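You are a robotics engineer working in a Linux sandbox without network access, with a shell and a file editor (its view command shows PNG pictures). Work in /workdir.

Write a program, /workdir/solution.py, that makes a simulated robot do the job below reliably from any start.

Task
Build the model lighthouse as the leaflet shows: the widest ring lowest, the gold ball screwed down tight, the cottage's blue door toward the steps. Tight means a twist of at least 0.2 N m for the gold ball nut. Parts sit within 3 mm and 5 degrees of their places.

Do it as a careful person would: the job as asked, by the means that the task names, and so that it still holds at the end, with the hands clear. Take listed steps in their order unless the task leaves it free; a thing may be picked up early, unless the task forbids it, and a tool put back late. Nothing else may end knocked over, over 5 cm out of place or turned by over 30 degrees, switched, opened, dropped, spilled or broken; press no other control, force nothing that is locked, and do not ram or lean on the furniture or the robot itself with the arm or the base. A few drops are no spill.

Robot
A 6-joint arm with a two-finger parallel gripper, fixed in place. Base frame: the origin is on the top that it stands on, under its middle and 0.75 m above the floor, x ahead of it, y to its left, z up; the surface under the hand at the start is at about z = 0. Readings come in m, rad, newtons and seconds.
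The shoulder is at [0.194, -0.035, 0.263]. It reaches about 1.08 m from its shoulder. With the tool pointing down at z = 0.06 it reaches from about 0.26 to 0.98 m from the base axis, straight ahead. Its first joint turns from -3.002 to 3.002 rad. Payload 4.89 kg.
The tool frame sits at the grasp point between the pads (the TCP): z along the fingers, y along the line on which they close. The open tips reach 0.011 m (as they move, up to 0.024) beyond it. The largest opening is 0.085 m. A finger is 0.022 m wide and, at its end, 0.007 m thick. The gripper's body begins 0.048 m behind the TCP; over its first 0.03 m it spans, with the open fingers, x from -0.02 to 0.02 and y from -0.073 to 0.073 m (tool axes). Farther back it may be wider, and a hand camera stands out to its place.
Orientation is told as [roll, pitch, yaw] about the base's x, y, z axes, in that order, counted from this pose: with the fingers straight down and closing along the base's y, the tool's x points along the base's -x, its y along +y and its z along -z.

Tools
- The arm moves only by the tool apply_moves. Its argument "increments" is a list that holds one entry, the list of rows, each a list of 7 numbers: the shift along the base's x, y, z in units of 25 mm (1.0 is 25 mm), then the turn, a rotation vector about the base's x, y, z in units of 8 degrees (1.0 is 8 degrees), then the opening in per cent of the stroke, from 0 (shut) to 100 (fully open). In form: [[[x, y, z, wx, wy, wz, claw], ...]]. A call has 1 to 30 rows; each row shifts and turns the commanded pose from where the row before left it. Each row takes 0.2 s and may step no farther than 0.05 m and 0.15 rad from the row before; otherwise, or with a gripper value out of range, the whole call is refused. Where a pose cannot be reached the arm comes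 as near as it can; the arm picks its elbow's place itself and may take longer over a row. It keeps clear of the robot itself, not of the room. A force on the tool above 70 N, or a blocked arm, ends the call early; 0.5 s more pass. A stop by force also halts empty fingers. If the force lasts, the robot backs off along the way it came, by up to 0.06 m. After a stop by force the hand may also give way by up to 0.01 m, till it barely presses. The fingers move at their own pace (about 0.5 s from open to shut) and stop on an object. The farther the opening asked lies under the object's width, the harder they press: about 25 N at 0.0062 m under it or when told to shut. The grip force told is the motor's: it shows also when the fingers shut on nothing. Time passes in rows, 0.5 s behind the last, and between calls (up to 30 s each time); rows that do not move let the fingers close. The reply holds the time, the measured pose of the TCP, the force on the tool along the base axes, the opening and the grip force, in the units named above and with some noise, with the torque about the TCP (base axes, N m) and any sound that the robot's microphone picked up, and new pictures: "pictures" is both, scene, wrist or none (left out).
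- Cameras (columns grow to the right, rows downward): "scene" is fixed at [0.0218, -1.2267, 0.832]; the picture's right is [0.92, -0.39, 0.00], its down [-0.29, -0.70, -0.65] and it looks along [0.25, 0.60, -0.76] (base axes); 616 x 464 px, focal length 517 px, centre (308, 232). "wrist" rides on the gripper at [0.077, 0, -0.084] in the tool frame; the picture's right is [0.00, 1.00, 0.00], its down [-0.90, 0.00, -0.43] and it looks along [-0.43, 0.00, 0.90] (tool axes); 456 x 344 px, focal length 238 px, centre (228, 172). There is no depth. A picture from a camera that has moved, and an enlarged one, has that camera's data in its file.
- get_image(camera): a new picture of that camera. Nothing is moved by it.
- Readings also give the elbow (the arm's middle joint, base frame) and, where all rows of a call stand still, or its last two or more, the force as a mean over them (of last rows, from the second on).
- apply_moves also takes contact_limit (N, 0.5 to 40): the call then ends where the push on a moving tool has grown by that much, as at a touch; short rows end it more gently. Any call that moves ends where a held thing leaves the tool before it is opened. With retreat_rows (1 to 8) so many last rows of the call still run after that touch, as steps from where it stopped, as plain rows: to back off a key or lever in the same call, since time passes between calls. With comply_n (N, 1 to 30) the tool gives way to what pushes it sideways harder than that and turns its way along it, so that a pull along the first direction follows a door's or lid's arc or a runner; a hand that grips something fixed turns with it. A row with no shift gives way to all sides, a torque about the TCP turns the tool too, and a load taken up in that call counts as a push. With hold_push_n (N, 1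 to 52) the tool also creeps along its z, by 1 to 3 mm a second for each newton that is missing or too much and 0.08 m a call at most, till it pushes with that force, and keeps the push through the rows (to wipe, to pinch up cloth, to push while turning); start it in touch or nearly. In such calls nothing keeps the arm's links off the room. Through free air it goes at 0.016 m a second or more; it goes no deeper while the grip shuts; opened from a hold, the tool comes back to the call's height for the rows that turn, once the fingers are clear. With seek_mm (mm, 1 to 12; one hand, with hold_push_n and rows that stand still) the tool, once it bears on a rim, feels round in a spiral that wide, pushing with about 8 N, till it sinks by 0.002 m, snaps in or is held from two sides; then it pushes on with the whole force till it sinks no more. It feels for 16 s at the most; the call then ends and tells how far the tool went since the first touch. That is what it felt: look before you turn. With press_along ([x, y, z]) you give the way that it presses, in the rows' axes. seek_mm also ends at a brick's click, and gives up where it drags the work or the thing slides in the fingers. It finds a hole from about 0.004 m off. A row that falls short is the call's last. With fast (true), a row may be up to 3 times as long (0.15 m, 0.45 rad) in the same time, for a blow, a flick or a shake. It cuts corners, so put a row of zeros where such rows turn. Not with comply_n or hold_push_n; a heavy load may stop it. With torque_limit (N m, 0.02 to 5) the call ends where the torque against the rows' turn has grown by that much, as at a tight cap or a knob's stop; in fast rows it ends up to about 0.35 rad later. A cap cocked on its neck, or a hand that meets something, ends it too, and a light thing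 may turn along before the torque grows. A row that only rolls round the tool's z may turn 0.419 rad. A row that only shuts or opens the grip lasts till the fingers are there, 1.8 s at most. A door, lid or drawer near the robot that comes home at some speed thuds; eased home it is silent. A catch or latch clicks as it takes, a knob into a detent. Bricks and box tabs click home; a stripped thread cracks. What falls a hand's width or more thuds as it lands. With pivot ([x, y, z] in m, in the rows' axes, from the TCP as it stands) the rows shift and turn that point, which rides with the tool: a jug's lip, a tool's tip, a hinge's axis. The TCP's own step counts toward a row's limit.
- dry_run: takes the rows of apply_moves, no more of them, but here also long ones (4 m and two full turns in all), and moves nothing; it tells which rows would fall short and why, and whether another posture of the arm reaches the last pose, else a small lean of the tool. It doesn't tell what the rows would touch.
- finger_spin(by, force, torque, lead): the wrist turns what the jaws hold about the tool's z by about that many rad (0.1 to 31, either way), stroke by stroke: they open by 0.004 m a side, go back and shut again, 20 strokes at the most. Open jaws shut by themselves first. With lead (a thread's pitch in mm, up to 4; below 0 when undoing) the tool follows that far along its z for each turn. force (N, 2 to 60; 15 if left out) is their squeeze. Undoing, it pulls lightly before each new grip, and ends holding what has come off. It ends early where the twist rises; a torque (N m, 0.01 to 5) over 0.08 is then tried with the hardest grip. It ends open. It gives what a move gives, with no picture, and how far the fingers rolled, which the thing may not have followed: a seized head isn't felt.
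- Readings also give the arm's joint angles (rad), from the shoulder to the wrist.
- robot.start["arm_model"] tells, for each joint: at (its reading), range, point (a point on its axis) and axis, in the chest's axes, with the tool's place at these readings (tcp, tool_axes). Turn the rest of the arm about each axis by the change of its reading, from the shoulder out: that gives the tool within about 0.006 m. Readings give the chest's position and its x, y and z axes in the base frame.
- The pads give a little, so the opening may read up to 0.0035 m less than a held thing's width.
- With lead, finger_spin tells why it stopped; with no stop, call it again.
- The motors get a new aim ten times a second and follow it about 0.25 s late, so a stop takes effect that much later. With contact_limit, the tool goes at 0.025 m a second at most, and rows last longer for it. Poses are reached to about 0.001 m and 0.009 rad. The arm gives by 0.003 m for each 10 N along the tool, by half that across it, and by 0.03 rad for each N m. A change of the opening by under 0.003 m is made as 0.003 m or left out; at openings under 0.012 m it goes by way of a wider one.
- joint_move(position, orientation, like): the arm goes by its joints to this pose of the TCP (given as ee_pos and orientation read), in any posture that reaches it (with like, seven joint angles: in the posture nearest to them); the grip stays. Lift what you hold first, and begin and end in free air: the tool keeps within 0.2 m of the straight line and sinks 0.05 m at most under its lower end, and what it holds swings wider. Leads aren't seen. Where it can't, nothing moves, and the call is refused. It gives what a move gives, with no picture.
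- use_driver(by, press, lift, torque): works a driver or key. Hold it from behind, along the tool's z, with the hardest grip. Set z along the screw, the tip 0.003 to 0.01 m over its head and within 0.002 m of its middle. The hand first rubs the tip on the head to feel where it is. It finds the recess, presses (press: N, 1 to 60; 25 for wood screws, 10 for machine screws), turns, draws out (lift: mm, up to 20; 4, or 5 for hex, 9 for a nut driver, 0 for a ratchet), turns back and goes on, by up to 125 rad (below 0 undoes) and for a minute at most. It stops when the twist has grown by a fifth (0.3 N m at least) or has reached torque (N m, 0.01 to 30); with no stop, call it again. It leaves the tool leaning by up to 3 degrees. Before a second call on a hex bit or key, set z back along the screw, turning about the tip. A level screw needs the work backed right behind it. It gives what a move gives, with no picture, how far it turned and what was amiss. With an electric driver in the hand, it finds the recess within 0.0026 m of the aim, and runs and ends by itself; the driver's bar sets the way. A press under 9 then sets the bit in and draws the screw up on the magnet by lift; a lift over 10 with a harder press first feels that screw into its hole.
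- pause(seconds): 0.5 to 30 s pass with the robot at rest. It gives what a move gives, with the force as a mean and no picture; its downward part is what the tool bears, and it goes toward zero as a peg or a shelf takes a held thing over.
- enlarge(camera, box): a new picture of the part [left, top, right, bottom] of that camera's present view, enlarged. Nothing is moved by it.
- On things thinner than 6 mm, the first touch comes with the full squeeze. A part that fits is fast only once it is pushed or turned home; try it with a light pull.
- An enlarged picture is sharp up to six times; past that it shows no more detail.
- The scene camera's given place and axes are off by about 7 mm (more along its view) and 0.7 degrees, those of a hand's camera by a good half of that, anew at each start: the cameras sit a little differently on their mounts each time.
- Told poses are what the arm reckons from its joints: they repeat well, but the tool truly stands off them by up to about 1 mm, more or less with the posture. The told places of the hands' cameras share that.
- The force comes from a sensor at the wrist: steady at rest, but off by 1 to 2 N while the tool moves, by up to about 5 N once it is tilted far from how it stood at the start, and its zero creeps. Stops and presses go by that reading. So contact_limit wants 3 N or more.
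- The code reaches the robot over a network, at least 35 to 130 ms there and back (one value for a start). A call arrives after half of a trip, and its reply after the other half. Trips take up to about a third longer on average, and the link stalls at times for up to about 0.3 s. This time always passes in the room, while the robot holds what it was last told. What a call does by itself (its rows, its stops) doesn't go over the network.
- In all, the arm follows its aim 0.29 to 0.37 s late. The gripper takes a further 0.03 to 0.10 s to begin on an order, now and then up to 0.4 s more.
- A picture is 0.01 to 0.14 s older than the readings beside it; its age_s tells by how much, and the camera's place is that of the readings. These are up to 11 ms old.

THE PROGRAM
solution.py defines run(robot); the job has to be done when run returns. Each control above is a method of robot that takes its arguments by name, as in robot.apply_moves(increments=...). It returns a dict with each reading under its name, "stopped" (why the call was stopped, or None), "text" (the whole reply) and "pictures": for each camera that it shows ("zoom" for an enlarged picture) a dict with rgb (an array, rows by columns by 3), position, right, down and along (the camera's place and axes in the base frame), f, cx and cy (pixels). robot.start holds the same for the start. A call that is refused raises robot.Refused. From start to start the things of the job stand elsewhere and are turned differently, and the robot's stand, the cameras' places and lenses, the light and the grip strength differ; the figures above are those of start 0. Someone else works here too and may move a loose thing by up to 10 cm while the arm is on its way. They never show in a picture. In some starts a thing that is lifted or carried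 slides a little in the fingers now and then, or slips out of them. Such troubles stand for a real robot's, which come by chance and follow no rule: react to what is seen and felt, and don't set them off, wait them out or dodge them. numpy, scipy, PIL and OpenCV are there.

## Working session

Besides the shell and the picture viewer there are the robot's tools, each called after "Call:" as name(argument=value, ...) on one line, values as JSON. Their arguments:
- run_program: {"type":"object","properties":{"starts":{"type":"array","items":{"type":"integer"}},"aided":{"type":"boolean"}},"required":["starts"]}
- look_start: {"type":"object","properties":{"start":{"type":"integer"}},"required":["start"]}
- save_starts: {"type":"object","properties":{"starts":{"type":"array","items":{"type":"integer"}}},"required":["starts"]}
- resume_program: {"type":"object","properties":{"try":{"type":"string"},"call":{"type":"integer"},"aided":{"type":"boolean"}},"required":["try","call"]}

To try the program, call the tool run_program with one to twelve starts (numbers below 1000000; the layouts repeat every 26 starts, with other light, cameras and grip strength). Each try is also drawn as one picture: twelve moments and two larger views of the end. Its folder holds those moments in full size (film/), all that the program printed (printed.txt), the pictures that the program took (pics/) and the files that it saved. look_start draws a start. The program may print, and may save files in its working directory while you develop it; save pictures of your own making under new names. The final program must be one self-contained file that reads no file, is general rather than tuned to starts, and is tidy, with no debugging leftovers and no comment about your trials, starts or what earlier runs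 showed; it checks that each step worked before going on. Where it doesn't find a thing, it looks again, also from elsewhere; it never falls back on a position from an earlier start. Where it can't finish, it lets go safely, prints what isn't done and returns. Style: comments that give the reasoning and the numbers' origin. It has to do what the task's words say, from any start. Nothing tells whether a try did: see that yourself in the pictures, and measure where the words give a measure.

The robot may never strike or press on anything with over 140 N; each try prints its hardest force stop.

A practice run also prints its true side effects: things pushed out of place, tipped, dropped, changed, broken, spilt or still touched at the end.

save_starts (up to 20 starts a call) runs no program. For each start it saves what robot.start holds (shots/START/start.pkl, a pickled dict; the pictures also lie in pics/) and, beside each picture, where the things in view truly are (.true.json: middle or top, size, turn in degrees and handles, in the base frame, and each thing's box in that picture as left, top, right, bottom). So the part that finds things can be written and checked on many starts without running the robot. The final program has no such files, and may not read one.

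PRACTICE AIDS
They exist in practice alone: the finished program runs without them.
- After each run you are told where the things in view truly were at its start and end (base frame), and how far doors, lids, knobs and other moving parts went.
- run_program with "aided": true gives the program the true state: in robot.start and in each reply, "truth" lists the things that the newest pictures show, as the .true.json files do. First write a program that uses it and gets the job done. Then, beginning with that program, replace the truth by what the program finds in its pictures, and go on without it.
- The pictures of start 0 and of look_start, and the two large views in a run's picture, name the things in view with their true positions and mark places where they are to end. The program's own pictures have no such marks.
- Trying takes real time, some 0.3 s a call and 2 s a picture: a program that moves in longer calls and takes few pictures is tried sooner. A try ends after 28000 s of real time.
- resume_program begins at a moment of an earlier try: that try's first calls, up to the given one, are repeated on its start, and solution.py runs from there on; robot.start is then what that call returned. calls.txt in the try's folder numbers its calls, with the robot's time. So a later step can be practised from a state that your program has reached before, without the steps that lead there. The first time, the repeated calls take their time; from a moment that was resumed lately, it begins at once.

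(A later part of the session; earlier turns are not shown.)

```bash
cd /workdir && cat src/e_arm.py src/f_world.py src/g_plan.py
```

```text
# ----------------------------------------------------------------------------
# The arm. Link lengths and ranges are those of robot.start["arm_model"].
# ----------------------------------------------------------------------------

SHOULDER = np.array([0.06, 0.0, 0.2628])    # on the first joint's axis
UPPER_ARM, FOREARM, SIDEWAYS, WRIST, TOOL = 0.425, 0.392, 0.134, 0.1, 0.242
WRIST_GIRTH = 0.07                          # round the wrist's middle, its housings included
# A little inside the joints' ranges, and clear of the stretched elbow and the folded wrist.
# Below -1.9 rad of the first joint the elbow meets the post on the robot's stand.
JOINT_LOW = np.array([-1.85, -1.6, 0.25, -1.1, 0.45, -2.97])
JOINT_HIGH = np.array([2.9, 1.9, 2.75, 4.7, 2.7, 2.97])
STAND = Block(box((-160, 160), (-150, 150), (0, 60))).hull()


def joints_for(tools):
    """The six joint angles, elbow up, for one pose or many; NaN where it is out of reach."""
    x, z = tools[..., :3, 0], tools[..., :3, 2]
    centre = tools[..., :3, 3] - TOOL * z - SHOULDER
    with np.errstate(invalid="ignore"):
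        pan = (np.arctan2(centre[..., 1], centre[..., 0])
               - np.arcsin(SIDEWAYS / np.hypot(centre[..., 0], centre[..., 1])))
        out = np.stack([np.cos(pan), np.sin(pan), 0 * pan], -1)
        side = np.cross(UP, out)
        link = unit(np.cross(z, side))
        reach, rise = ((centre - WRIST * link) * out).sum(-1), (centre - WRIST * link)[..., 2]
        elbow = np.arccos((reach ** 2 + rise ** 2 - UPPER_ARM ** 2 - FOREARM ** 2) / (2 * UPPER_ARM * FOREARM))
    lift = np.arctan2(reach, rise) - np.arctan2(FOREARM * np.sin(elbow), UPPER_ARM + FOREARM * np.cos(elbow))
    bend = lift + elbow + wrap(np.pi / 2 - np.arctan2((link * out).sum(-1), link[..., 2]))
    twist = np.arccos(np.clip((z * side).sum(-1), -1, 1))
    roll = np.arctan2((np.cross(-link, x) * z).sum(-1), -(link * x).sum(-1))
    return np.stack([pan, lift, elbow, bend, twist, roll], -1)


def within_range(joints):
    return ((joints >= JOINT_LOW) & (joints <= JOINT_HIGH)).all(-1)


def skeleton(joints):
    """The tool's pose, and balls (x, y, z, radius) that fill the arm's links."""
    pan, lift, elbow, bend, twist, roll = joints
    out, side = level(pan), level(pan + np.pi / 2)
    upper, fore, link = (np.sin(a) * out + np.cos(a) * UP
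                         for a in (lift, lift + elbow, lift + elbow - bend + np.pi / 2))
    z = np.cos(twist) * side + np.sin(twist) * np.cross(side, link)
    x = -np.cos(roll) * link - np.sin(roll) * np.cross(z, link)
    knee = SHOULDER + UPPER_ARM * upper
    end = knee + FOREARM * fore
    centre = end + SIDEWAYS * side + WRIST * link
    links = [(SHOULDER + 0.5 * UPPER_ARM * upper + 0.138 * side, knee + 0.138 * side, 0.065),
             (knee + 0.007 * side, knee + 0.1 * fore, 0.06), (knee + 0.007 * side, end + 0.007 * side, 0.04),
             (end - 0.02 * side, end + SIDEWAYS * side, 0.048),
             (centre - (WRIST + 0.025) * link, centre, 0.048), (centre - 0.025 * z, centre + 0.05 * z, 0.048)]
    balls = [np.c_[np.linspace(a, b, n), np.full(n, radius)] for a, b, radius in links
             for n in [int(np.linalg.norm(b - a) / 0.03) + 2]]
    return pose(np.c_[x, np.cross(z, x), z], centre + TOOL * z), np.vstack(balls)


def effort(a, b):
    """How many rows the step between two poses needs: a row may go 0.05 m and 0.15 rad."""
    far, turned = gap(a, b)
    return max(far / 0.045, turned / 0.135)


def joint_path(start, goal):
    """Poses a row apart along which the joints turn evenly, with a gentle start and end."""
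    first, last = joints_for(start), joints_for(goal)
    shares = np.linspace(0, 1, 21)
    poses = [skeleton(first + s * (last - first))[0] for s in shares]
    done = np.r_[0, np.cumsum([effort(a, b) for a, b in zip(poses, poses[1:])])] + 1e-9 * shares
    speeds = np.r_[0.5, np.ones(max(int(np.ceil(done[-1])) - 1, 0)), 0.5]
    marks = np.interp(np.cumsum(speeds) / speeds.sum() * done[-1], done, shares)
    return [skeleton(first + s * (last - first))[0] for s in marks]


class Mishap(Exception):
    """A step went wrong; it may be tried again after a new look."""


class Blocked(Mishap):
    """The arm could not get to a pose."""


class Arm:
    """The robot's controls, in terms of tool poses.

    `tool` is the measured pose and `aim` the commanded one, from which rows are counted."""

    def __init__(self, robot):
        self.robot = robot
        self.asked_opening, self.holding = robot.start["opening"], False
        self.read(robot.start)

    def read(self, reply, aim=None):
        rot = Rotation.from_euler("xyz", reply["orientation"]).as_matrix() @ DOWNWARD
        self.tool, self.opening, self.reply = pose(rot, reply["ee_pos"]), reply["opening"], reply
        # The arm halts up to 1 mm from its aim, anew each time, and ignores smaller corrections. So the
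        # aim is only drawn toward the reading by a part, which takes out what a stop has left of an offset.
        if aim is None or reply["stopped"] or effort(aim, self.tool) > 0.15:
            self.aim = self.tool
        else:
            self.aim = nudged(aim, 0.2 * step_between(aim, self.tool))
        # The fingers stop on what they hold, short of the opening asked.
        if self.holding and (self.opening < self.asked_opening + 1.5 * MM or "left the tool" in str(reply["stopped"])):
            self.holding = False
            raise Mishap("it slipped out of the fingers")
        return reply["stopped"]

    def follow(self, poses, rest=1, **options):
        """Go through these poses and stand still for `rest` rows. Returns why it stopped, if it did."""
        poses = poses + poses[-1:] * rest
        claw = min(100 * self.asked_opening / STROKE, 100)
        for first in range(0, len(poses), 30):
            some = poses[first:first + 30]
            rows = [(step_between(a, b) / np.repeat([0.025, 8 * DEG], 3)).tolist() + [claw]
                    for a, b in zip([self.aim] + some, some)]
            stopped = self.read(self.robot.apply_moves(increments=[rows], **options), some[-1])
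            if stopped or effort(self.tool, some[-1]) > 0.5:
                return stopped or "the pose is out of reach"
        return None

    def line(self, goal, speed=0.1, **options):
        """A straight move at that speed (m/s); a row lasts 0.2 s."""
        step = step_between(self.aim, goal)
        count = int(max(np.linalg.norm(step[:3]) / (0.2 * speed), effort(self.aim, goal))) + 1
        return self.follow([nudged(self.aim, step * k / count) for k in range(1, count + 1)], **options)

    def open_to(self, opening):
        self.asked_opening, self.holding = float(np.clip(opening, 0, STROKE)), False
        self.follow([self.aim], rest=0)

    def grip(self, width):
        """Shut with the full force, and tell whether something of that width is held.

        The pads give by up to 3.5 mm, so a right grip reads a little under the width."""
        self.open_to(width - 10 * MM)
        self.holding = abs(self.opening - (width - 1.5 * MM)) < 3 * MM
        return self.holding

    def touch_down(self, goal, force):
        """Go slowly toward the goal until the tool touches something. Tells whether it did.

        The force reading jumps by 2 N as the arm moves, so a touch counts when it is felt at rest too."""
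        for _ in range(3):
            before = self.reply["ft_force"][2]
            if not self.line(goal, contact_limit=force):
                return False
            if self.reply["ft_force"][2] > before + 1.5:
                break
        return True

    def spin(self, **options):
        """Screw with the wrist, stroke by stroke; it ends with the fingers open. Returns why it stopped."""
        self.holding = False
        stopped = self.read(self.robot.finger_spin(**options))
        self.asked_opening = self.opening
        return stopped

    def feel_down(self, width):
        """Press down lightly and feel round in a spiral (mm) until the held part sinks in."""
        self.follow([self.aim] * 5, hold_push_n=6, seek_mm=width, press_along=[0, 0, -1])
        self.aim = self.tool
        return self.reply["stopped"]


# ----------------------------------------------------------------------------
# What stands where, and which poses and ways are clear
# ----------------------------------------------------------------------------

# Between its stops the hand keeps above any part that may lie somewhere unseen: 33 mm and a board.
STRAYS = Hull(UP[None], np.array([0.041]), 0 * UP, np.inf)


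class World:
    AMPLE = 0.03        # clearances are only told up to this
    OVERHANG = 0.095    # how far the hand may stand out over the border: its half width and 2 cm

    def __init__(self):
        self.rock = None
        self.loose = {}             # kind -> pose on the table
        self.built = []             # kinds that sit on the rock
        self.boards = []
        self.leaflet = None
        self.border = None          # the sides of the area that the kit takes up
        self.failed = []            # tool poses that the arm could not get to
        self.held = None            # (kind, its pose in the tool's frame)

    def seat(self, kind):
        return self.rock @ kind.seat

    def over_seat(self, kind, spot):
        return np.linalg.norm((spot - self.seat(kind)[:3, 3])[:2]) < 0.02 and spot[2] > kind.seat[2, 3]

    def floors(self, spot):
        """The heights at which a thing can lie near the spot."""
        due = PARTS[len(self.built)]
        if self.over_seat(due, spot):
            return (due.seat[2, 3], due.seat[2, 3] + 5 * MM)
        on_rock = ROCK_HULLS[0].at(self.rock).distance(np.r_[spot[:2], 0.02]) < 0.01
        return (0.0, BOARD_TOP, ROCK_TOP * MM)[:2 + bool(on_rock)]

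    def draw_border(self):
        """The convex area round the kit and the robot. What stands outside it is not known."""
        points = [SHOULDER] + [where[:3, 3] for where in self.loose.values()]
        points += [apply(self.rock, ROCK.shape.middle) + 0.13 * level(a) for a in np.arange(12) * 30 * DEG]
        points += [corner for where in self.boards for corner in apply(where, BOARD.shape.outer)]
        points += list(apply(self.leaflet, [-0.21 * EY, 0.21 * EY]))
        self.border = ConvexHull(np.array(points)[:, :2]).equations

    def beyond_border(self, points):
        if self.border is None:
            return np.zeros(points.shape[:-1])
        return (points[..., :2] @ self.border[:, :2].T + self.border[:, 2]).max(-1)

    def overhang(self, tools):
        """How far hand or wrist stand out over the border, at one pose or many."""
        corners = self.beyond_border(HAND_CORNERS @ np.swapaxes(tools[..., :3, :], -1, -2)).max(-1)
        return np.maximum(corners, self.beyond_border(tools[..., :3, 3] - TOOL * tools[..., :3, 2]) + WRIST_GIRTH)

    def allows(self, tools):
        """Which of the poses are in reach, over the known area, and unlike those that have failed."""
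        joints = joints_for(tools)
        out = within_range(joints) & (self.overhang(tools) < self.OVERHANG)
        for failed in self.failed:
            out &= np.abs(joints - joints_for(failed)).max(-1) > 0.2
        return out

    def hulls(self, without=()):
        out = [STAND] + [BOARD.shape.hull.at(where) for where in self.boards if BOARD not in without]
        out += [kind.shape.hull.at(where) for kind, where in self.loose.items() if kind not in without]
        out += [kind.shape.hull.at(self.seat(kind)) for kind in self.built if kind not in without]
        if self.rock is not None and ROCK not in without:
            out += [hull.at(self.rock) for hull in ROCK_HULLS]
        if self.leaflet is not None and LEAFLET not in without:
            out.append(LEAFLET_BODY.hull().at(self.leaflet))
        return out

    def room_at(self, balls, hulls):
        """The free room round each ball (x, y, z, radius)."""
        points, radius = balls[:, :3], balls[:, 3]
        room = np.minimum(points[:, 2], self.AMPLE + radius)
        for hull in hulls:
            near = ((points - hull.middle) ** 2).sum(1) < (hull.radius + self.AMPLE + radius) ** 2
            if near.any():
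                room[near] = np.minimum(room[near], hull.distance(points[near]))
        return room - radius

    def rough_room(self, tools, opening, hulls):
        """An upper bound of the hand's clearance at many poses at once."""
        rough = hand(opening).rough
        points = rough[:, :3] @ tools[:, :3, :3].transpose(0, 2, 1) + tools[:, None, :3, 3]
        balls = np.c_[points.reshape(-1, 3), np.tile(rough[:, 3], len(tools))]
        return self.room_at(balls, hulls).reshape(len(tools), -1).min(1)

    def room(self, tool, opening, hulls, laden=False):
        """The clearance of hand and arm (the arm with 10 mm to spare), and of the load if asked."""
        joints = joints_for(tool)
        if np.isnan(joints).any():
            return -1.0
        fine = hand(opening).fine
        balls = [np.c_[apply(tool, fine[:, :3]), fine[:, 3]], skeleton(joints)[1] + [0, 0, 0, 10 * MM]]
        if laden and self.held:
            kind, inside = self.held
            balls.append(np.c_[apply(tool @ inside, kind.shape.skin), np.zeros(len(kind.shape.skin))])
        return float(self.room_at(np.vstack(balls), hulls).min())

    @staticmethod
    def raised(tool, height):
        """The pose lifted to that height, and drawn in toward the base if the arm needs it."""
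        inward = unit((SHOULDER - tool[:3, 3]) * [1, 1, 0])
        for pull in np.arange(0, 0.3, 0.03):
            out = shifted(tool, max(height - tool[2, 3], 0) * UP + pull * inward)
            if within_range(joints_for(out)):
                return out
        return tool

    def route(self, start, goal, opening):
        """Poses from start to goal that keep 15 mm clear, or less where the two ends do."""
        hulls = self.hulls() + [STRAYS]
        ends = [(end[:3, 3], self.room(end, opening, hulls, True) - 1.5 * MM) for end in (start, goal)]
        overhang = max(self.OVERHANG, self.overhang(start)) + 0.05      # the way bulges beyond its ends

        def clear(tool):
            needed = min(15 * MM, *(room + 0.1 * np.linalg.norm(tool[:3, 3] - at) for at, room in ends))
            return self.overhang(tool) < overhang and self.room(tool, opening, hulls, True) >= needed

        legs = {}

        def leg(a, b):
            key = a.tobytes() + b.tobytes()
            if key not in legs:
                path = joint_path(a, b) if effort(a, b) > 1e-3 else []
                halves = [skeleton((joints_for(p) + joints_for(q)) / 2)[0] for p, q in zip([a] + path, path)]
                legs[key] = path if all(map(clear, path + halves)) else None
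            return legs[key]

        def ways():
            yield []
            for height in (max(start[2, 3], goal[2, 3]), 0.16, 0.3, 0.38):
                up, over = self.raised(start, height), self.raised(goal, height)
                yield from ([up], [over], [up, over])
            # Failing these, by way of any poses near the two ends.
            scatter = np.random.default_rng(0).normal(size=(2, 60, 6)) * [0.2, 0.25, 0.35, 0.3, 0.3, 0.4]
            near = []
            for end, steps in zip((start, goal), scatter):
                tools = [skeleton(joints)[0] for joints in joints_for(end) + steps]
                near.append([tool for tool in tools if tool[2, 3] > end[2, 3] and self.allows(tool)
                             and clear(tool) and leg(end, tool)][:8])
            yield from itertools.product(*near)

        for way in ways():
            stops = [start, *way, goal]
            if all(leg(a, b) is not None for a, b in zip(stops, stops[1:])):
                # A still row at each stop keeps the lagging arm from cutting the corner.
                paths = [leg(a, b) for a, b in zip(stops, stops[1:])]
                return [tool for path in paths for tool in path + path[-1:]]
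        return None


# ----------------------------------------------------------------------------
# Choosing a grip that suits both the place where a part lies and where it goes
# ----------------------------------------------------------------------------

LIFT = 0.045        # over the tallest part (33 mm) and a board
OVERHEAD = 0.03     # a part is carried in this far above what guides it
BACK_OFF = 0.05
# Poses are good to about 1 mm, so a grip should have that much room. Failing that the fingers may
# seem to graze something by as much, as they only get there slowly and stop at a touch.
ROOMY, GRAZING = 0.9 * MM, -MM


def entry_of(kind):
    """How far above its seat a part first meets what guides it: the plinth, the walls or the rod."""
    return {COTTAGE: 7 * MM, COTTAGE_ROOF: 6 * MM}.get(kind, ROD_TOP * MM - kind.seat[2, 3])


def leeway_of(kind):
    """A part that seems to stand less than this above its seat is down.

    It is half the least height at which it can be caught: 6 mm on the plinth or the walls, 4 mm on the
    gallery's boss. The nut would fall off the rod's end, so it gets less. What is well down the rod is free."""
    return {COTTAGE: 3, COTTAGE_ROOF: 3, GLASS: 2, NUT: 1}.get(kind, 6) * MM


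def discomfort(joints):
    """Prefers a bent elbow, and a wrist that is neither folded nor near the end of its roll."""
    elbow, twist, roll = joints[..., 2], joints[..., 4], np.abs(joints[..., 5])
    return (3 * np.maximum(0.6 - elbow, 0) + 0.3 * np.abs(twist - np.pi / 2)
            + 0.15 * roll + 1.5 * np.maximum(roll - 2.4, 0))


class Stance:
    """A tool pose at which the fingers shut or open, and the opening that there is room for."""

    def __init__(self, cost, tool=None, opening=None):
        self.cost, self.tool, self.opening = cost, tool, opening


def best_stance(world, tools, width, rise, hulls, needed, limit=np.inf, leaving=False):
    """The best of these tool poses, each with the upright way of height `rise` above it and the `needed` room."""
    best = Stance(limit)
    tools = tools[tools[:, 2, 2] < 0.1]
    above = tools.copy()
    above[:, 2, 3] += rise
    joints, joints_above = joints_for(tools), joints_for(above)
    usable = world.allows(tools) & world.allows(above) & (np.abs(joints - joints_above).max(1) < 1.5)
    tools, costs = tools[usable], np.maximum(discomfort(joints), discomfort(joints_above))[usable]
    if not len(tools) or costs.min() >= limit:
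        return best

    def tightness(room):
        """Up to 4 mm, more room is better."""
        return np.where(room < needed, np.inf, 0.12 * np.maximum(4 - room / MM, 0) ** 2)

    least = costs + tightness(world.rough_room(tools, width, hulls))
    for k in np.argsort(least):
        if least[k] >= best.cost:
            break
        way = [shifted(tools[k], h * UP) for h in np.r_[0, np.arange(15 * MM, rise, 0.04), rise]]
        if leaving:
            way.append(shifted(tools[k], -BACK_OFF * tools[k][:3, 2]))
        shut = world.room(tools[k], width, hulls)
        for play, price in ((6 * MM, 0), (2.5 * MM, 0.8)):
            room = shut
            for tool in way:
                if costs[k] + price + tightness(room) < best.cost:
                    room = min(room, world.room(tool, width + 2 * play, hulls))
            if costs[k] + price + tightness(room) < best.cost:
                best = Stance(costs[k] + price + float(tightness(room)), tools[k], width + 2 * play)
    return best


def plan_move(world, kind, goals, rise, grips, needed=ROOMY):
    """The best (grip, stance for taking) by which the part can go to one of the goals, or None."""
    hulls = world.hulls(without=[kind])
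    sources = world.loose[kind] @ kind.alike
    best, lowest = None, 9.0        # dearer than this, a move is too doubtful to try
    for grip in grips:
        if grip.flaw >= lowest:
            break
        # The fingers close nearly level, so that neither has to get under the part.
        takes, puts = (tools[np.abs(tools[:, 2, 1]) < slope] for tools, slope in
                       ((sources @ grip.tool, 0.55), (goals @ grip.tool, 0.1)))
        put = best_stance(world, puts, grip.width, rise, hulls, needed, lowest - grip.flaw, leaving=True)
        if put.tool is not None:
            take = best_stance(world, takes, grip.width, LIFT, hulls, needed, lowest - grip.flaw - put.cost)
            if take.tool is not None:
                best, lowest = (grip, take), grip.flaw + take.cost + put.cost
    return best


def free_spots(world, near):
    """Bare places on the table, in easy reach and 9 cm or more from everything, nearest first."""
    spots = np.array([SHOULDER * [1, 1, 0] + r * level(a) for r in np.arange(0.42, 0.78, 0.04)
                      for a in np.arange(-np.pi, np.pi, 0.06)])
    room = 0.06 - world.beyond_border(spots)
    for hull in world.hulls():
        room = np.minimum(room, hull.distance(spots + 4 * MM * UP))
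    cost = np.linalg.norm(spots - near, axis=1) + 4 * np.maximum(0.14 - room, 0)
    return [spots[k] for k in np.argsort(cost) if room[k] > 0.09]


def resting_poses(kind, rest, spot):
    """All the ways in which the part can lie on that side at the spot."""
    spins = ALL_ROUND[:1] if kind.round and abs(rest[2]) > 0.99 else ALL_ROUND[::2]
    return np.array([kind.resting(spin[:3, :3] @ swing(rest, -UP), spot) @ alike
                     for spin in spins for alike in kind.alike])
```

```bash
cd /workdir && cat src/h_search.py src/h_sweep.py src/h_tell.py
```

```text
# ----------------------------------------------------------------------------
# Finding a part's pose from its rough place
# ----------------------------------------------------------------------------

class EdgeMap:
    """How plain an edge is, by place and direction, at a grain of `cell` metres near the point."""

    DIRECTIONS = 8

    def __init__(self, view, point, cell):
        self.view = view
        shrink = min(1.0, 1 / (cell * view.scale(point)))
        size = np.maximum(np.round(view.size * shrink).astype(int), 8)
        self.shrink = size / view.size
        small = cv2.GaussianBlur(cv2.resize(view.tone, tuple(size), interpolation=cv2.INTER_AREA), (0, 0), 0.6)
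        gx, gy = cv2.Sobel(small, -1, 1, 0, scale=1 / 8), cv2.Sobel(small, -1, 0, 1, scale=1 / 8)
        xx, xy, yy = (gx * gx).sum(2), (gx * gy).sum(2), (gy * gy).sum(2)
        planes = []
        for a in np.arange(self.DIRECTIONS) * np.pi / self.DIRECTIONS:
            c, s = np.cos(a), np.sin(a)
            across = np.sqrt(np.abs(c * c * xx + 2 * c * s * xy + s * s * yy))
            along = np.sqrt(np.abs(s * s * xx - 2 * c * s * xy + c * c * yy))
            strength = np.clip((across - 1.7 * along - 1.5) / 8, 0, 1).astype(np.float32)
            planes.append(np.pad(cv2.GaussianBlur(strength, (0, 0), 0.8), 1))
        self.planes = np.array(planes)

    def scores(self, shape, where, offsets, most=90):
        """The sum of the edge strength under the shape's edges for each offset, and their count."""
        view = self.view
        local, tangent = shape.edges(apply(inverse(where), view.eye[:3, 3]), most)
        points = apply(where, local)
        seen = view.frames(view.project(points)) & ~view.blocked(points)
        points, tangent = points[seen], tangent[seen] @ where[:3, :3].T
        pixels, middle = view.project(points), apply(where, shape.middle)
        along = view.project(points + MM * tangent) - pixels
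        plane = np.round(np.arctan2(along[:, 0], -along[:, 1]) / np.pi * self.DIRECTIONS).astype(int)
        moved = pixels[:, None] + (view.project(middle + offsets) - view.project(middle))
        cells = np.clip((moved + 0.5) * self.shrink + 1, 0, np.array(self.planes.shape[:0:-1]) - 1).astype(int)
        return self.planes[plane[:, None] % self.DIRECTIONS, cells[..., 1], cells[..., 0]].sum(0), len(points)


def slide(shape, where, maps, span, step, lifts):
    """The best (score, pose) among level shifts of up to `span`, at each of these heights."""
    steps = np.arange(-round(span / step), round(span / step) + 1) * step
    offsets = np.array(box(steps, steps, lifts))
    sums, counts = zip(*[edges.scores(shape, where, offsets) for edges in maps])
    scores = sum(sums) / max(sum(counts), 30)
    return scores.max(), shifted(where, offsets[scores.argmax()])


TIPS = [turn(tilt * level(a)) for tilt, count in ((12 * DEG, 6), (24 * DEG, 10))
        for a in np.arange(count) * 2 * np.pi / count]


def rough_poses(kind, spot, views, span, floors):
    """Likely (score, pose) of the part near the spot, the best first.

    It lies on one of its sides, on one of the floors; over a board's edge it tips by up to 30 degrees."""
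    maps = [EdgeMap(view, spot, 1.5 * MM) for view in views]
    level_ones = []
    for rest in kind.rests:
        spins = 1 if kind.round and abs(rest[2]) > 0.99 else 24 if kind.round else 36
        for a in np.arange(spins) * 2 * np.pi / spins:
            where = kind.resting(turn(a * UP) @ swing(rest, -UP), spot)
            level_ones.append(slide(kind.shape, where, maps, span, 1.5 * MM, floors))
    level_ones.sort(key=lambda found: -found[0])
    out = list(level_ones)
    # Tipped, a part matches its level picture poorly, so the upright pose is always tried.
    upright = [found for found in level_ones if found[1][2, 2] > 0.99]
    for _, where in distinct(kind, level_ones[:1] + upright, 2):
        for tip in TIPS:
            tipped = kind.resting(tip @ where[:3, :3], apply(where, kind.shape.middle), min(floors))
            out.append(slide(kind.shape, tipped, maps, 9 * MM, 1.5 * MM, (0, 3 * MM)))
    return sorted(out, key=lambda found: -found[0])


def look_alike(kind, a, b):
    """Whether two poses of a part are near enough for a fit to go from one to the other."""
    middle = kind.shape.middle
    axes = (2,) if kind.round else (0, 2)
    # Turned end for end, the cottage, its roof, the lens and the glass have the same edges.
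    same = [(a[:3, k] @ b[:3, k]) for k in axes]
    same = [abs(c) if k == 0 or kind in (LENS, GLASS, COTTAGE) else c for c, k in zip(same, axes)]
    return np.linalg.norm(apply(a, middle) - apply(b, middle)) < 3 * MM and min(same) > np.cos(9 * DEG)


def distinct(kind, candidates, count):
    out = []
    for candidate in candidates:
        if len(out) < count and not any(look_alike(kind, candidate[1], other[1]) for other in out):
            out.append(candidate)
    return out


def levelled(kind, where, floors):
    """The nearest pose in which the part lies flat on one of its sides, or None if it is tipped."""
    down = -where[2, :3]
    if kind.round:
        rests = kind.rests @ turn(heading(down) * UP).T
    else:
        rests = np.vstack([kind.rests @ alike[:3, :3].T for alike in kind.alike])
    rest = rests[np.argmax(rests @ down)]
    if angle(rest, down) > (20 if kind is NUT and rest[2] < -0.99 else 6) * DEG:
        return None
    rot = swing(where[:3, :3] @ rest, -UP) @ where[:3, :3]
    middle = apply(where, kind.shape.middle)
    return min((kind.resting(rot, middle, floor) for floor in floors),
               key=lambda flat: abs(apply(flat, kind.shape.middle)[2] - middle[2]))


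def polish(kind, where, views, reach, floors, finest=0.15 * MM):
    """Fit freely; then take the level pose instead if it explains the pictures about as well."""
    found = fit(kind.shape, where, views, reach, finest=finest)
    flat = levelled(kind, found.pose, floors)
    if flat is not None:
        flat = fit(kind.shape, flat, views, max(1.5 * MM, 3 * finest), FLAT, finest)
        flat.score += 0.04
        found = best_fit([found, flat])
    lowest = apply(found.pose, kind.shape.outer)[:, 2].min()
    if not min(floors) - 3 * MM < lowest < max(floors) + 4 * MM:
        found.score *= 0.6
    return found


def find_pose(kind, spot, views, span, floors, tries=5, finest=0.15 * MM):
    candidates = rough_poses(kind, spot, views, span, floors)
    upright = [candidate for candidate in candidates if candidate[1][2, 2] > 0.99]
    return best_fit(polish(kind, where, views, 3 * MM, floors, finest)
                    for _, where in distinct(kind, upright[:1] + candidates, tries))


AXES = [np.sin(tilt) * level(a) + np.cos(tilt) * UP for tilt in np.arange(13) * 15 * DEG
        for a in np.linspace(0, 2 * np.pi, max(1, round(24 * np.sin(tilt))), endpoint=False)]


def find_collar(where, views, floors):
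    """The nut's attitude shows only by its small collar, so every axis is tried at a fine grain.

    Its round outline fits any attitude fairly well. So the length of edge that a pose explains
    is counted, not its share, less the 0.3 of it that a pose explains by chance."""
    middle, cell = middle_of(NUT, where), 0.7 * MM
    maps = [EdgeMap(view, middle, cell) for view in views]
    offsets = cell * np.array(box(range(-6, 7), range(-6, 7), (0,)))
    candidates = []
    for rot in (swing(UP, axis) for axis in AXES):
        start = pose(rot, middle - rot @ NUT.shape.middle)
        # At this grain the views do not agree on the place, so each is matched by itself.
        matches = [edges.scores(NUT.shape, start, offsets, most=None) for edges in maps]
        candidates.append((sum(sums.max() - 0.3 * count for sums, count in matches),
                           shifted(start, np.mean([offsets[sums.argmax()] for sums, _ in matches], axis=0))))
    chosen = distinct(NUT, candidates[:1] + sorted(candidates, key=lambda found: -found[0]), 8)
    return max((polish(NUT, start, views, 3 * MM, floors) for _, start in chosen),
               key=lambda one: one.count * (one.score - 0.3))


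def squared_up(kind, where):
    """A round part's pose with its y axis level, so that one of its grips closes level."""
    if not kind.round:
        return where
    z = where[:3, 2]
    y = unit(np.cross(UP, z if abs(z[2]) < 0.9995 else where[:3, 3] - SHOULDER))
    y = unit(y - (y @ z) * z)
    return pose(np.c_[np.cross(y, z), y, z], where[:3, 3])


# ----------------------------------------------------------------------------
# Finding the large things (rock, boards, leaflet) anywhere on the table
# ----------------------------------------------------------------------------

def paleness(rgb):
    """Blue over red: about 0.25 on the table, 0.45 on a board, and 0.7 to 1 on grey and white."""
    return np.minimum(rgb[..., 2] / np.maximum(rgb[..., 0], 40), 0.75)


def wood_paleness(rgb):
    pale = paleness(rgb)
    return np.where((pale < 0.65) & (rgb[..., 1] > 0.55 * rgb[..., 0]), pale, np.nan)


def printed_paper(rgb):
    """1 where a bright pale sheet bears print. The wall has no print, and the floor is darker."""
    grey = rgb.mean(2)
    paper = (paleness(rgb) > 0.65) & (grey > 0.75 * np.percentile(rgb[..., 0], 90))
    ink = cv2.morphologyEx(grey, cv2.MORPH_BLACKHAT, np.ones((9, 9), np.uint8)) > 0.25 * grey
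    sheet = cv2.morphologyEx(paper.astype(np.uint8), cv2.MORPH_CLOSE, np.ones((15, 15), np.uint8))
    return sheet * np.minimum(cv2.blur((ink * sheet).astype(np.float32), (41, 41)) / 0.05, 1)


def rim_pairs(corners, width):
    """Pairs of points, one just inside and one just outside, round an anticlockwise outline (mm)."""
    pairs = []
    for a, b in loop(np.array(corners) * MM):
        out = unit(np.cross(b - a, UP))
        pairs += [(point - width * out, point + width * out) for point in line_points(a, b, 0.025)]
    return np.array(pairs)


def leaflet_pairs():
    """Along its foot and up both sides, and from its face to the table in front."""
    rise = np.array([191, 0, 266]) / 266
    face = [(z * rise + y * EY, -18 * EX + y * EY) for y in np.linspace(-190, 190, 12) for z in (20, 80)]
    sides = [(z * rise + s * 190 * EY, z * rise + s * 232 * EY) for s in (-1, 1) for z in range(20, 180, 20)]
    return np.array(face + sides) * MM


class Landmark:
    """A large thing, known by how much more of some `measure` it shows than what lies round it."""

    def __init__(self, kind, pairs, measure, contrast, least_edges):
        self.kind, self.pairs, self.measure = kind, pairs, measure
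        self.contrast, self.least_edges = contrast, least_edges

    def find(self, views, centre, count):
        """The poses of up to `count` of it. A true one shows 0.7 or more of the full contrast."""
        fits = [self.refit(where, views) for score, where in itertools.islice(self.sweep(views, centre), 3)
                if score > 0.62]
        if count == 1:
            fits.sort(key=lambda one: -one.score)
        return [one.pose for one in fits if one.score > self.least_edges][:count]

    def sweep(self, views, centre, half=0.65, cell=6 * MM):
        """Try its outline at every place and turn. Yields the best poses, each well apart from the others."""
        margin = int(np.linalg.norm(self.pairs[..., :2], axis=-1).max() / cell) + 2
        count = 2 * int(half / cell) + 1
        steps = (np.arange(count + 2 * margin) - margin - count // 2) * cell
        grid = np.stack(np.broadcast_arrays(centre[0] + steps[:, None], centre[1] + steps, 0), -1)
        images = [self.measure(view.rgb).astype(np.float32) / self.contrast for view in views]

        @functools.lru_cache(None)
        def layer(height):
            total, number = 0, 0
            for view, image in zip(views, images):
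                pixels = view.project(grid + height * UP).astype(np.float32)
                value = cv2.remap(image, pixels, None, cv2.INTER_LINEAR)
                seen = view.shows(pixels) & ~np.isnan(value)
                total, number = total + np.where(seen, value, 0), number + seen
            return (np.where(number > 0, total, np.nan) / np.maximum(number, 1)).astype(np.float32)

        def under(point):
            i, j = np.round(point[:2] / cell).astype(int) + margin
            return layer(round(point[2], 2))[i:i + count, j:j + count]

        turns = np.arange(0, 360 // len(self.kind.alike), 4) * DEG
        scores = np.array([sum(np.nan_to_num(np.clip(under(inner) - under(outer), -1, 1))
                               for inner, outer in self.pairs @ turn(a * UP).T) for a in turns]) / len(self.pairs)
        while scores.max() > 0.2:
            k, i, j = np.unravel_index(scores.argmax(), scores.shape)
            yield float(scores.max()), pose(turn(turns[k] * UP), grid[i + margin, j + margin])
            apart = np.abs(wrap((turns - turns[k]) * len(self.kind.alike))) > 45 * DEG
            scores[~apart, max(i - 10, 0):i + 11, max(j - 10, 0):j + 11] = 0

    def refit(self, where, views):
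        """Fit its edges, starting from a few poses round this rough one."""
        middle = apply(where, self.kind.shape.middle)
        starts = [turned_about(where, middle, a * DEG * UP) for a in (0, -4, 4, -9, 9)]
        starts += [shifted(where, 0.018 * side * where[:3, 1]) for side in (-1, 1)]
        return best_fit(fit(self.kind.shape, start, views, 9 * MM, FLAT, 1.5 * MM) for start in starts)


ROCK_SIGN = Landmark(ROCK, rim_pairs(ROCK_BODY.corners[ROCK_BODY.corners[:, 2] == 0] / MM + 10 * UP, 12 * MM),
                     paleness, 0.35, 0.3)
BOARD_SIGN = Landmark(BOARD, rim_pairs([(-130, -90, 8), (130, -90, 8), (130, 90, 8), (-130, 90, 8)], 10 * MM),
                      wood_paleness, 0.12, 0.0)
LEAFLET_SIGN = Landmark(LEAFLET, leaflet_pairs(), printed_paper, 0.8, 0.3)


# ----------------------------------------------------------------------------
# Noticing the small parts, and telling which is which
# ----------------------------------------------------------------------------

# The ranges of green over red, blue over red, and red against the wood round it. They are taken
# with the rock as neutral grey, and leave room for glare and shade.
COLOURS = {"white": ((0.83, 1.2), (0.68, 1.4), (0.55, 9)), "red": ((0, 0.52), (0, 0.5), (0.35, 9)),
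           "brick": ((0.45, 0.67), (0, 0.48), (0.4, 9)), "dark": ((0.8, 1.4), (0.6, 1.9), (0, 0.5)),
           "yellow": ((0.72, 0.9), (0, 0.3), (0.4, 9)), "gold": ((0.58, 0.745), (0, 0.3), (0.35, 9)),
           "glass": ((0.78, 1.1), (0.5, 1.1), (0.4, 1.1)), "wood": ((0.6, 0.88), (0, 0.68), (0.55, 9))}


def grey_of(rock, views):
    """The colour of the rock's top, relative to its red: the camera's colour cast."""
    points = apply(rock, np.array(box(np.linspace(10, 60, 6), np.linspace(-45, 25, 8), (ROCK_TOP,))) * MM)
    colour = np.median(np.vstack([view.colours(view.project(points)) for view in views]), axis=0)
    return colour / colour[0]


def has_colour(name, colours, view, grey):
    r, g, b = np.moveaxis(colours / grey, -1, 0) + 1
    measures = (g / r, b / r, r / np.median(view.rgb[::4, ::4, 0]))
    return np.all([(low <= value) & (value <= high) for value, (low, high) in zip(measures, COLOURS[name])], axis=0)


def around(spot, radii):
    return np.array([spot + r * level(a) for r in radii for a in np.arange(0, 2 * np.pi, 0.004 / r)])


def busy_map(view, grid, cell, grey):
    """For each point of a level grid: the plain edges there as a tensor (xx, xy, yy), and whether
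    it is white or red, which is all that shows in the middle of a large ring."""
    pixels = view.project(grid)
    top = view.tones(pixels, max(0.6 * cell * view.scale(grid.mean((0, 1))), 0.5))
    gx, gy = cv2.Sobel(top, -1, 1, 0, scale=1 / 8), cv2.Sobel(top, -1, 0, 1, scale=1 / 8)
    tensor = np.stack([(gx * gx).sum(2), (gx * gy).sum(2), (gy * gy).sum(2)], -1)
    power = tensor[..., 0] + tensor[..., 2] + 1e-6
    tensor *= (np.clip((np.sqrt(power) - 5) / 6, 0, 1) / power)[..., None]
    plain = [has_colour(name, view.colours(pixels), view, grey) for name in ("white", "red")]
    return np.dstack([tensor, plain[0] | plain[1]]) * view.shows(pixels)[..., None]


def unexplained_spots(view, world, grey):
    """Yields places where edges run in more than one direction and no known thing accounts for them.

    The world is asked anew each time, so a part that has been told is not reported twice."""
    cell, count, eye = 1.5 * MM, 480, view.eye[:3, 3]
    steps = (np.arange(count) - count // 2) * cell
    grid = (view.on_level(view.centre * [1, 0.65], BOARD_TOP + MM)
            + np.stack(np.broadcast_arrays(steps[:, None], steps, 0), -1))
    busy = busy_map(view, grid, cell, grey)
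    coarse = grid[1::3, 1::3].reshape(-1, 3)

    def fine(mask):
        return np.kron(mask.reshape(count // 3, -1), np.ones((3, 3), bool))

    def hidden(points, hulls):
        return np.any([hull.grown(5 * MM).cuts(points, eye) for hull in hulls], axis=0)

    # Passed over: what is far off or seen at a slant, the boards' rims, and the rock but for its flat top.
    rock = [hull.at(world.rock) for hull in ROCK_HULLS]
    on_rock = hidden(coarse, rock[:1])
    busy[..., 3] *= ~fine(on_rock)
    ignored = on_rock & (rock[0].distance(view.on_level(view.project(coarse), ROCK_TOP * MM) - 0.02 * UP) > -0.019)
    ignored |= hidden(coarse, rock[1:]) | (world.beyond_border(coarse) > 0.13) | (unit(eye - coarse)[:, 2] < 0.6)
    for where in world.boards:
        outside = (np.abs(apply(inverse(where), coarse)) - BOARD.shape.outer.max(0))[:, :2].max(1)
        ignored |= np.abs(outside) < 5 * MM
    while True:
        free = ~fine(ignored | hidden(coarse, world.hulls(without=[BOARD, ROCK])))
        xx, xy, yy, plain = np.moveaxis(cv2.GaussianBlur(busy * free[..., None], (0, 0), 0.013 / cell), -1, 0)
        # Parts come to 0.12 or more; shadows, glare and wood figure seldom to 0.08.
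        notable = free * ((xx + yy) / 2 - np.hypot((xx - yy) / 2, xy) + 0.15 * plain)
        if notable.max() < 0.085:
            return
        peak = grid.reshape(-1, 3)[notable.argmax()]
        ignored |= np.linalg.norm(coarse - peak, axis=1) < 0.022
        spot, ring = view.on_level(view.project(peak), 0.02), around(peak, [0.045])
        ring = ring[~hidden(ring, world.hulls(without=[BOARD])) & view.shows(view.project(ring))]
        on_table = len(ring) < 20 or has_colour("wood", view.colours(view.project(ring)), view, grey).mean() > 0.35
        if on_table and view.shows(view.project(around(spot, [0.033]))).mean() > 0.85:
            yield spot


def covered(view, spots):
    """At which of these spots the search for unexplained ones would have noticed a part."""
    rim = np.array([0.042 * level(a) for a in np.arange(8) * np.pi / 4])
    return (view.shows(view.project(spots[:, None] + rim)).all(1) & ~view.blocked(spots)
            & (unit(view.eye[:3, 3] - spots)[:, 2] > 0.68))


def colour_of(kind, where, view):
    points = kind.shape.skin[::3]
    points = apply(where, points[~kind.shape.hides(points, apply(inverse(where), view.eye[:3, 3]))])
    return np.median(view.colours(view.project(points)), axis=0)


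def identify(kinds, spot, view, floors, grey):
    """Yields each (kind, fit) whose shape and colour can explain an enlarged picture of the spot."""
    near = view.colours(view.project(around(spot, np.arange(4, 30, 4) * MM)))
    for kind in kinds:
        if has_colour(kind.colour, near, view, grey).mean() > 0.04:
            one = find_pose(kind, spot, [view], 21 * MM, floors, tries=8 if kind in (LENS, GLASS) else 3, finest=0.3 * MM)
            if one.seen > 0.5 and has_colour(kind.colour, colour_of(kind, one.pose, view), view, grey):
                yield kind, one
```

```bash
cd /workdir && cat src/i_eyes.py src/j_scout.py
```

```text
# ----------------------------------------------------------------------------
# Getting about, and taking pictures with the hand's camera
# ----------------------------------------------------------------------------

def from_above(directions):
    return 2.5 * np.arccos(directions[:, 2])


def from_the_side(earlier, elevation=42 * DEG, azimuth=None):
    """Prefers slanting views, from that azimuth if given, and 50 degrees or more from the earlier ones."""
    def cost(directions):
        out = 4 * np.abs(np.arcsin(directions[:, 2]) - elevation)
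        if azimuth is not None:
            out += 3 * np.abs(wrap(np.arctan2(directions[:, 1], directions[:, 0]) - azimuth))
        for other in earlier:
            out += 6 * np.maximum(50 * DEG - np.arccos(np.clip(directions @ other, -1, 1)), 0)
        return out
    return cost


def along(direction):
    return lambda directions: -3 * directions @ direction


# Where in the picture a thing may be put: clear of the fingers, which fill its lower corners.
ANYWHERE = unit([(0, -0.42, 1), (-0.6, -0.35, 1), (0.6, -0.35, 1), (0, -0.15, 1), (-0.3, -0.4, 1), (0.3, -0.4, 1)])
CENTRAL = unit([(0, -0.25, 1), (-0.25, -0.25, 1), (0.25, -0.25, 1)])


class Eyes:
    def __init__(self, arm, world):
        self.arm, self.world, self.mount = arm, world, Mount()
        lens = arm.robot.start["pictures"]["wrist"]
        self.f, self.half = lens["f"], np.array([lens["cx"], lens["cy"]])

    def travel(self, goal):
        path = self.world.route(self.arm.aim, goal, self.arm.opening)
        stopped = "there is no clear way" if path is None else self.arm.follow(path)
        if stopped:
            self.world.failed.append(goal)
            raise Blocked(f"the arm did not arrive ({stopped})")

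    def screens(self, tool, subjects):
        """All that may hide the subjects. Things are shrunk a little, as the subject may touch them."""
        out = [hull.at(tool).grown(0.7 * MM) for hull in hand(self.arm.opening).hulls[:-2]]
        out += [hull.grown(-MM) for hull in self.world.hulls(without=[BOARD, LEAFLET, *subjects])]
        if self.world.held and self.world.held[0] not in subjects:
            kind, inside = self.world.held
            out.append(kind.shape.hull.at(tool @ inside).grown(2 * MM))
        return out

    def whole(self, subjects=()):
        picture = self.arm.robot.get_image(camera="wrist")["pictures"]["wrist"]
        return View(picture, self.mount, self.screens(self.arm.tool, subjects))

    def zoom(self, point, size, subjects):
        """An enlarged picture that takes in `size` metres round the point."""
        eye = self.arm.tool @ pose(CAMERA_AXES, CAMERA_AT) @ self.mount.pose()
        local = apply(inverse(eye), point)
        depth = max(local[2], 0.03)
        share = np.clip(0.5 * size * self.f * np.linalg.norm(local) / depth ** 2 / self.half[1], 1 / 6, 1)
        half = share * self.half
        middle = np.clip(self.half + self.f * local[:2] / depth, half, 2 * self.half - half)
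        reply = self.arm.robot.enlarge(camera="wrist", box=[float(v) for v in np.r_[middle - half, middle + half]])
        return View(reply["pictures"]["zoom"], self.mount, self.screens(self.arm.tool, subjects))

    def best_stand(self, point, distance, size, subjects, prefer, rots, bearings):
        """The tool pose that puts the camera at that distance from the point, with a clear view of it."""
        now = self.arm.aim
        if rots is None:
            azimuths = heading(np.cross(now[:3, 1], UP)) + np.arange(12) * 30 * DEG
            rots = [pointing(a, lean * DEG) for a in azimuths for lean in (-20, 0, 20, 35, 50)]
        tools = np.array([pose(rot, point - rot @ (CAMERA_AT + far * CAMERA_AXES @ bearing))
                          for rot in rots for bearing in bearings for far in (distance, 1.3 * distance)])
        eyes = tools[:, :3, 3] + tools[:, :3, :3] @ CAMERA_AT
        joints = joints_for(tools)
        cost = (prefer(unit(eyes - point)) + 0.5 * discomfort(joints) + np.tile([0, 0.7], len(tools) // 2)
                + 0.3 * np.abs(joints - joints_for(now)).max(1))
        cost[~self.world.allows(tools)] = np.inf
        hulls = self.world.hulls() + [STRAYS]
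        probes = point + 0.3 * size * np.array([0 * UP, EX, -EX, EY, -EY])
        chosen = []
        for k in np.argsort(cost):
            if not cost[k] < min(chosen, default=[np.inf])[0]:
                break
            if self.world.room(tools[k], self.arm.opening, hulls, True) > 15 * MM:
                hidden = np.any([hull.cuts(probes, eyes[k]) for hull in self.screens(tools[k], subjects)], axis=0)
                chosen.append((cost[k] + 4 * hidden.mean(), k))
        if not chosen:
            raise Blocked("there is no place to look from")
        return tools[min(chosen)[1]]

    def stand_for(self, point, distance, size, subjects, prefer, rots=None, bearings=ANYWHERE):
        for _ in range(2):
            with contextlib.suppress(Blocked):      # a pose that fails is on record, so the next one differs
                return self.travel(self.best_stand(point, distance, size, subjects, prefer, rots, bearings))
        self.travel(self.best_stand(point, 1.3 * distance, size, subjects, prefer, None, ANYWHERE))

    def look(self, point, size, subjects, prefer, distance=0.18, rots=None):
        self.stand_for(point, distance, size, subjects, prefer, rots)
        return self.zoom(point, size, subjects)



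# ----------------------------------------------------------------------------
# Keeping the world's record true
# ----------------------------------------------------------------------------

class Scout:
    # High places to look from: how far beyond the table's middle, seen from the robot, and facing where
    # (degrees). On this line the air is free. The second round is for when the first has missed something.
    ROUNDS = [[(-0.2, 90), (0.08, 90), (0.08, -90), (-0.2, -90)],
              [(-0.25, -45), (-0.25, 45), (-0.06, 130), (-0.06, 0), (0.12, 0), (-0.06, -130)]]

    def __init__(self, eyes):
        self.eyes, self.arm, self.world = eyes, eyes.arm, eyes.world
        scene = View(self.arm.robot.start["pictures"]["scene"], Mount())
        self.middle = scene.on_level(scene.centre, 0)       # the fixed camera is aimed at the work
        self.grey = None            # the camera's colour cast
        self.last_seen = {}         # kind -> spot
        self.ruled_out = []         # (kind, spot) that a closer look has not borne out

    def survey(self):
        """Find the rock, the two boards and the leaflet, first from high up and then more exactly."""
        world, views = self.world, []
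        for stations in self.ROUNDS:
            views += self.overview(stations)
            rock, leaflet = (sign.find(views, self.middle, 1) for sign in (ROCK_SIGN, LEAFLET_SIGN))
            boards = BOARD_SIGN.find(views, self.middle, 2)
            if rock and leaflet and len(boards) == 2:
                break
        if not (rock and leaflet):
            raise Mishap("the rock or the leaflet is not to be seen")
        world.rock, world.leaflet, world.boards = rock[0], leaflet[0], boards
        world.draw_border()
        self.calibrate()
        world.leaflet = LEAFLET_SIGN.refit(world.leaflet, views).pose
        world.boards = [BOARD_SIGN.refit(where, views).pose for where in boards]
        world.draw_border()

    def overview(self, stations):
        out, views = unit((self.middle - SHOULDER) * [1, 1, 0]), []
        for beyond, facing in stations:
            rot = pointing(heading(out) + facing * DEG)
            with contextlib.suppress(Blocked):
                tool = pose(rot, self.middle + beyond * out + 0.5 * UP - rot @ CAMERA_AT)
                self.eyes.travel(self.world.raised(tool, 0.4))
                views.append(self.eyes.whole([ROCK]))
        return views

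    def calibrate(self):
        """Find the rock exactly, and how the hand's camera truly sits.

        The two can be told apart as the hand is turned all round, and looks from afar and from close by."""
        world, eyes = self.world, self.eyes
        outward = heading(world.rock[:3, 3] - SHOULDER)

        def look(shape, size, distance, turned, lean):
            rots = [pointing(outward + (turned + a) * DEG, (lean + b) * DEG)
                    for a in (0, -20, 20, -45, 45) for b in (0, -10, 10)]
            prefer = from_the_side([], (60 - lean) * DEG)
            return eyes.look(apply(world.rock, shape.middle), size, [ROCK], prefer, distance, rots)

        whole, close = [], []
        for turned, lean in ((-120, 0), (0, -15), (120, 15)):
            whole.append(look(ROCK_BASE, 0.24, 0.36, turned, lean))
            close.append(eyes.zoom(apply(world.rock, PLINTH_ALONE.middle), 0.08, [ROCK]))
        world.rock = fit(ROCK.shape, world.rock, whole, 12 * MM, FLAT, 0.8 * MM, eyes.mount).pose
        close += [look(shape, 0.075, 0.16, turned, lean) for shape, turned, lean in (
            (PLINTH_ALONE, 100, 10), (ROD_END, 60, 30), (PLINTH_ALONE, -20, 0), (ROD_END, -60, 30))]
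        found = fit(ROCK_MARKS, world.rock, close, 2.5 * MM, FLAT, mount=eyes.mount)
        note("calibrated", found.score, mm(eyes.mount.error), mm(found.pose[:3, 3]), heading(found.pose[:3, 0]) / DEG)
        if found.score < 0.3:
            raise Mishap("the rock's plinth and rod are not where they seemed to be")
        world.rock, self.grey = found.pose, self.grey if world.built else grey_of(found.pose, whole)

    def glance(self):
        """Take a wide picture, and put on record the parts in it that are not yet. Returns the view."""
        world, view = self.world, self.eyes.whole()
        for spot in unexplained_spots(view, world, self.grey):
            kinds = [kind for kind in PARTS[len(world.built):] if not any(
                kind is other and np.linalg.norm(spot - there) < 0.02 for other, there in self.ruled_out)]
            if kinds:
                close = self.eyes.zoom(spot, 0.11, PARTS)
                # It takes better evidence to move a part's record than to give it a first one.
                found = [(one.score, kind, one.pose)
                         for kind, one in identify(kinds, spot, close, world.floors(spot), self.grey)
                         if one.score > (0.5 if kind in world.loose else 0.3)]
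                note("  spot", mm(spot[:2]), [(str(k), round(s, 2)) for s, k, _ in found])
                if found:
                    _, kind, world.loose[kind] = max(found, key=lambda entry: entry[0])
                else:
                    self.ruled_out += [(kind, spot) for kind in kinds]
        return view

    def search(self, wanted):
        """Look over the table, the likeliest places first, until the wanted parts are on record."""
        world = self.world
        steps = np.arange(-0.9, 0.9, 0.025)
        cells = apply(world.rock, box(steps, steps, (0.03,)))
        cells = cells[(world.beyond_border(cells) < 0.1) & (STAND.distance(cells) > 0.02)
                      & (LEAFLET_BODY.hull().at(world.leaflet).distance(cells) > 0)]
        likely = [self.last_seen[kind] for kind in wanted if kind in self.last_seen]
        likely = likely or [where[:3, 3] for where in world.boards or [world.rock]]
        far = np.linalg.norm(cells[:, None, :2] - np.array(likely)[:, :2], axis=2).min(1)
        neighbours = np.linalg.norm(cells[:, None] - cells, axis=2) < 0.13
        for distance, prefer in ((0.3, from_above), (0.24, from_the_side([], 60 * DEG))):
            chance = np.exp(-far / 0.06)
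            while chance.any():
                if all(kind in world.loose for kind in wanted):
                    return
                best = (neighbours @ chance * (chance > 0)).argmax()
                with contextlib.suppress(Blocked):
                    self.eyes.stand_for(cells[best], distance, 0.15, [], prefer, bearings=CENTRAL)
                    view = self.glance()
                    chance[covered(view, cells)] = 0
                chance[np.linalg.norm(cells - cells[best], axis=1) < 0.04] = 0
                note("  scan", mm(cells[best][:2]), int((chance > 0).sum()), len(world.loose))
            self.ruled_out = []
        missing = [str(kind) for kind in wanted if kind not in world.loose]
        if missing:
            raise Mishap("not to be found: " + ", ".join(missing))

    def inspect(self, kind):
        """Find a loose part's pose exactly, from above and from the side. Returns the fit and its views."""
        world, eyes = self.world, self.eyes
        size = 2 * kind.shape.radius + 0.03
        for _ in range(6):
            if kind not in world.loose:
                self.search([kind])
            spot = middle_of(kind, world.loose[kind])
            eyes.stand_for(spot, 0.19, size, [kind], from_above, bearings=CENTRAL)
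            self.glance()
            if np.linalg.norm(middle_of(kind, world.loose[kind]) - spot) > 0.012:
                continue
            views = [eyes.zoom(spot, size, [kind])]
            for _ in range(2 if kind is NUT else 1):
                earlier = [direction_of(view, spot) for view in views]
                views.append(eyes.look(spot, size, [kind], from_the_side(earlier, azimuth=self.door_side(kind))))
            found = find_pose(kind, spot, views, 15 * MM, world.floors(spot), 8 if kind in (LENS, GLASS) else 5)
            if kind is NUT:
                found = find_collar(found.pose, views, world.floors(spot))
            note("inspect", kind, found.score, mm(middle_of(kind, found.pose)), "tilt", angle(found.pose[:3, 2], UP) / DEG, mm(found.shifts[0]))
            self.last_seen[kind] = spot
            # True fits score 0.6 or more, or 0.4 on glass and the shiny ball; chance ones up to 0.45 and 0.3.
            if found.score > (0.3 if kind in (GLASS, NUT) else 0.45):
                world.loose[kind] = door_first(found.pose, views) if kind is COTTAGE else squared_up(kind, found.pose)
                return found, views
            self.ruled_out.append((kind, spot))
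            del world.loose[kind]
        raise Mishap(f"the {kind} cannot be made out")

    def door_side(self, kind):
        """The cottage is looked at from a long side, on which there is the door or the bare back wall."""
        if kind is not COTTAGE:
            return None
        where = self.world.loose[kind]
        return heading(where[:3, 1] * np.sign(where[:3, 1] @ (SHOULDER - where[:3, 3])))

    def sight(self, kind, rot):
        """Look at what will guide the part, from each side and with the hand turned as it will be.

        That puts the rock on record as the arm reckons it there, and small errors of the camera's
        seat cancel against those in the held part's pose. Tells whether the guide was found."""
        guide, shape, size = {COTTAGE: (ROCK, PLINTH_ALONE, 0.08), COTTAGE_ROOF: (COTTAGE, COTTAGE.shape, 0.09)}.get(
            kind, (ROCK, ROD_END, 0.06))
        where = self.world.seat(guide)
        point = apply(where, shape.middle)
        views = [self.eyes.look(point, size, [guide], along(side * rot[:, 1]), 0.16, [rot]) for side in (-1, 1)]
        for reach in (4 * MM, 12 * MM):
            found = fit(shape, where, views, reach, np.array([reach, reach, MM, 1e-4, 1e-4, 3 * DEG]))
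            note("  sight", found.score, found.seen, mm(apply(found.pose, shape.middle) - point), gap(found.pose, where)[1] / DEG, mm(found.shifts[0]))
            if found.score > 0.4:
                self.world.rock = found.pose @ inverse(guide.seat)
                return True
        return False

    def find_rock_again(self):
        world, views = self.world, []
        for stations in self.ROUNDS:
            views += self.overview(stations)
            for world.rock in ROCK_SIGN.find(views, self.middle, 1):
                return self.calibrate()
        raise Mishap("the rock is not to be seen")

    def sits(self, kind):
        """Whether the part is on its seat, by two pictures from the side. If it is askew, it goes on record so."""
        world, seat = self.world, self.world.seat(kind)
        spot, size, views = middle_of(kind, seat), 2 * kind.shape.radius + 0.035, []
        world.loose[kind] = seat
        for _ in range(2):
            earlier = [direction_of(view, spot) for view in views]
            views.append(self.eyes.look(spot, size, [kind], from_the_side(earlier, 35 * DEG)))
        del world.loose[kind]
        found = best_fit(fit(kind.shape, shifted(seat, up * UP), views, reach)
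                         for up, reach in ((0, 2 * MM), (0, 6 * MM), (5 * MM, 4 * MM)))
        off = middle_of(kind, found.pose) - spot
        note("  seated", found.score, found.seen, mm(off), gap(found.pose, seat)[1] / DEG)
        if found.score < 0.3:
            return False
        # Every part is centred by its guide once it is down, and one that has caught stands high or askew.
        # So height and lean tell; sideways the light rock may have been drawn along. A ball shows no lean.
        upright = kind is NUT or gap(found.pose, seat)[1] < 4 * DEG
        if upright and abs(off[2]) < max(leeway_of(kind), 2.5 * MM) and np.linalg.norm(off[:2]) < 12 * MM:
            world.rock = shifted(world.rock, off * [1, 1, 0])
            return True
        world.loose[kind] = found.pose
        return False


def door_first(where, views):
    """The cottage's pose, turned so that its door is on the -y side.

    Blue less red over their sum is about 0.75 on the door, and under 0 on the white back wall."""
    patch = np.array(box(np.linspace(-2.5, 2.5, 4), (-19,), np.linspace(4, 12, 5))) * MM
    evidence = 0
    for sign, spin in zip((1, -1), HALF_ROUND):
        points = apply(where @ spin, patch)
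        for view in views:
            if direction_of(view, points[0]) @ -(where @ spin)[:3, 1] > 0.3:
                red, _, blue = view.colours(view.project(points)).mean(0)
                evidence += sign * ((blue - red) / (blue + red) - 0.3)
    note("door", evidence)
    if abs(evidence) < 0.1:
        raise Mishap("the cottage's door cannot be seen")
    return where if evidence > 0 else where @ HALF_ROUND[1]
```

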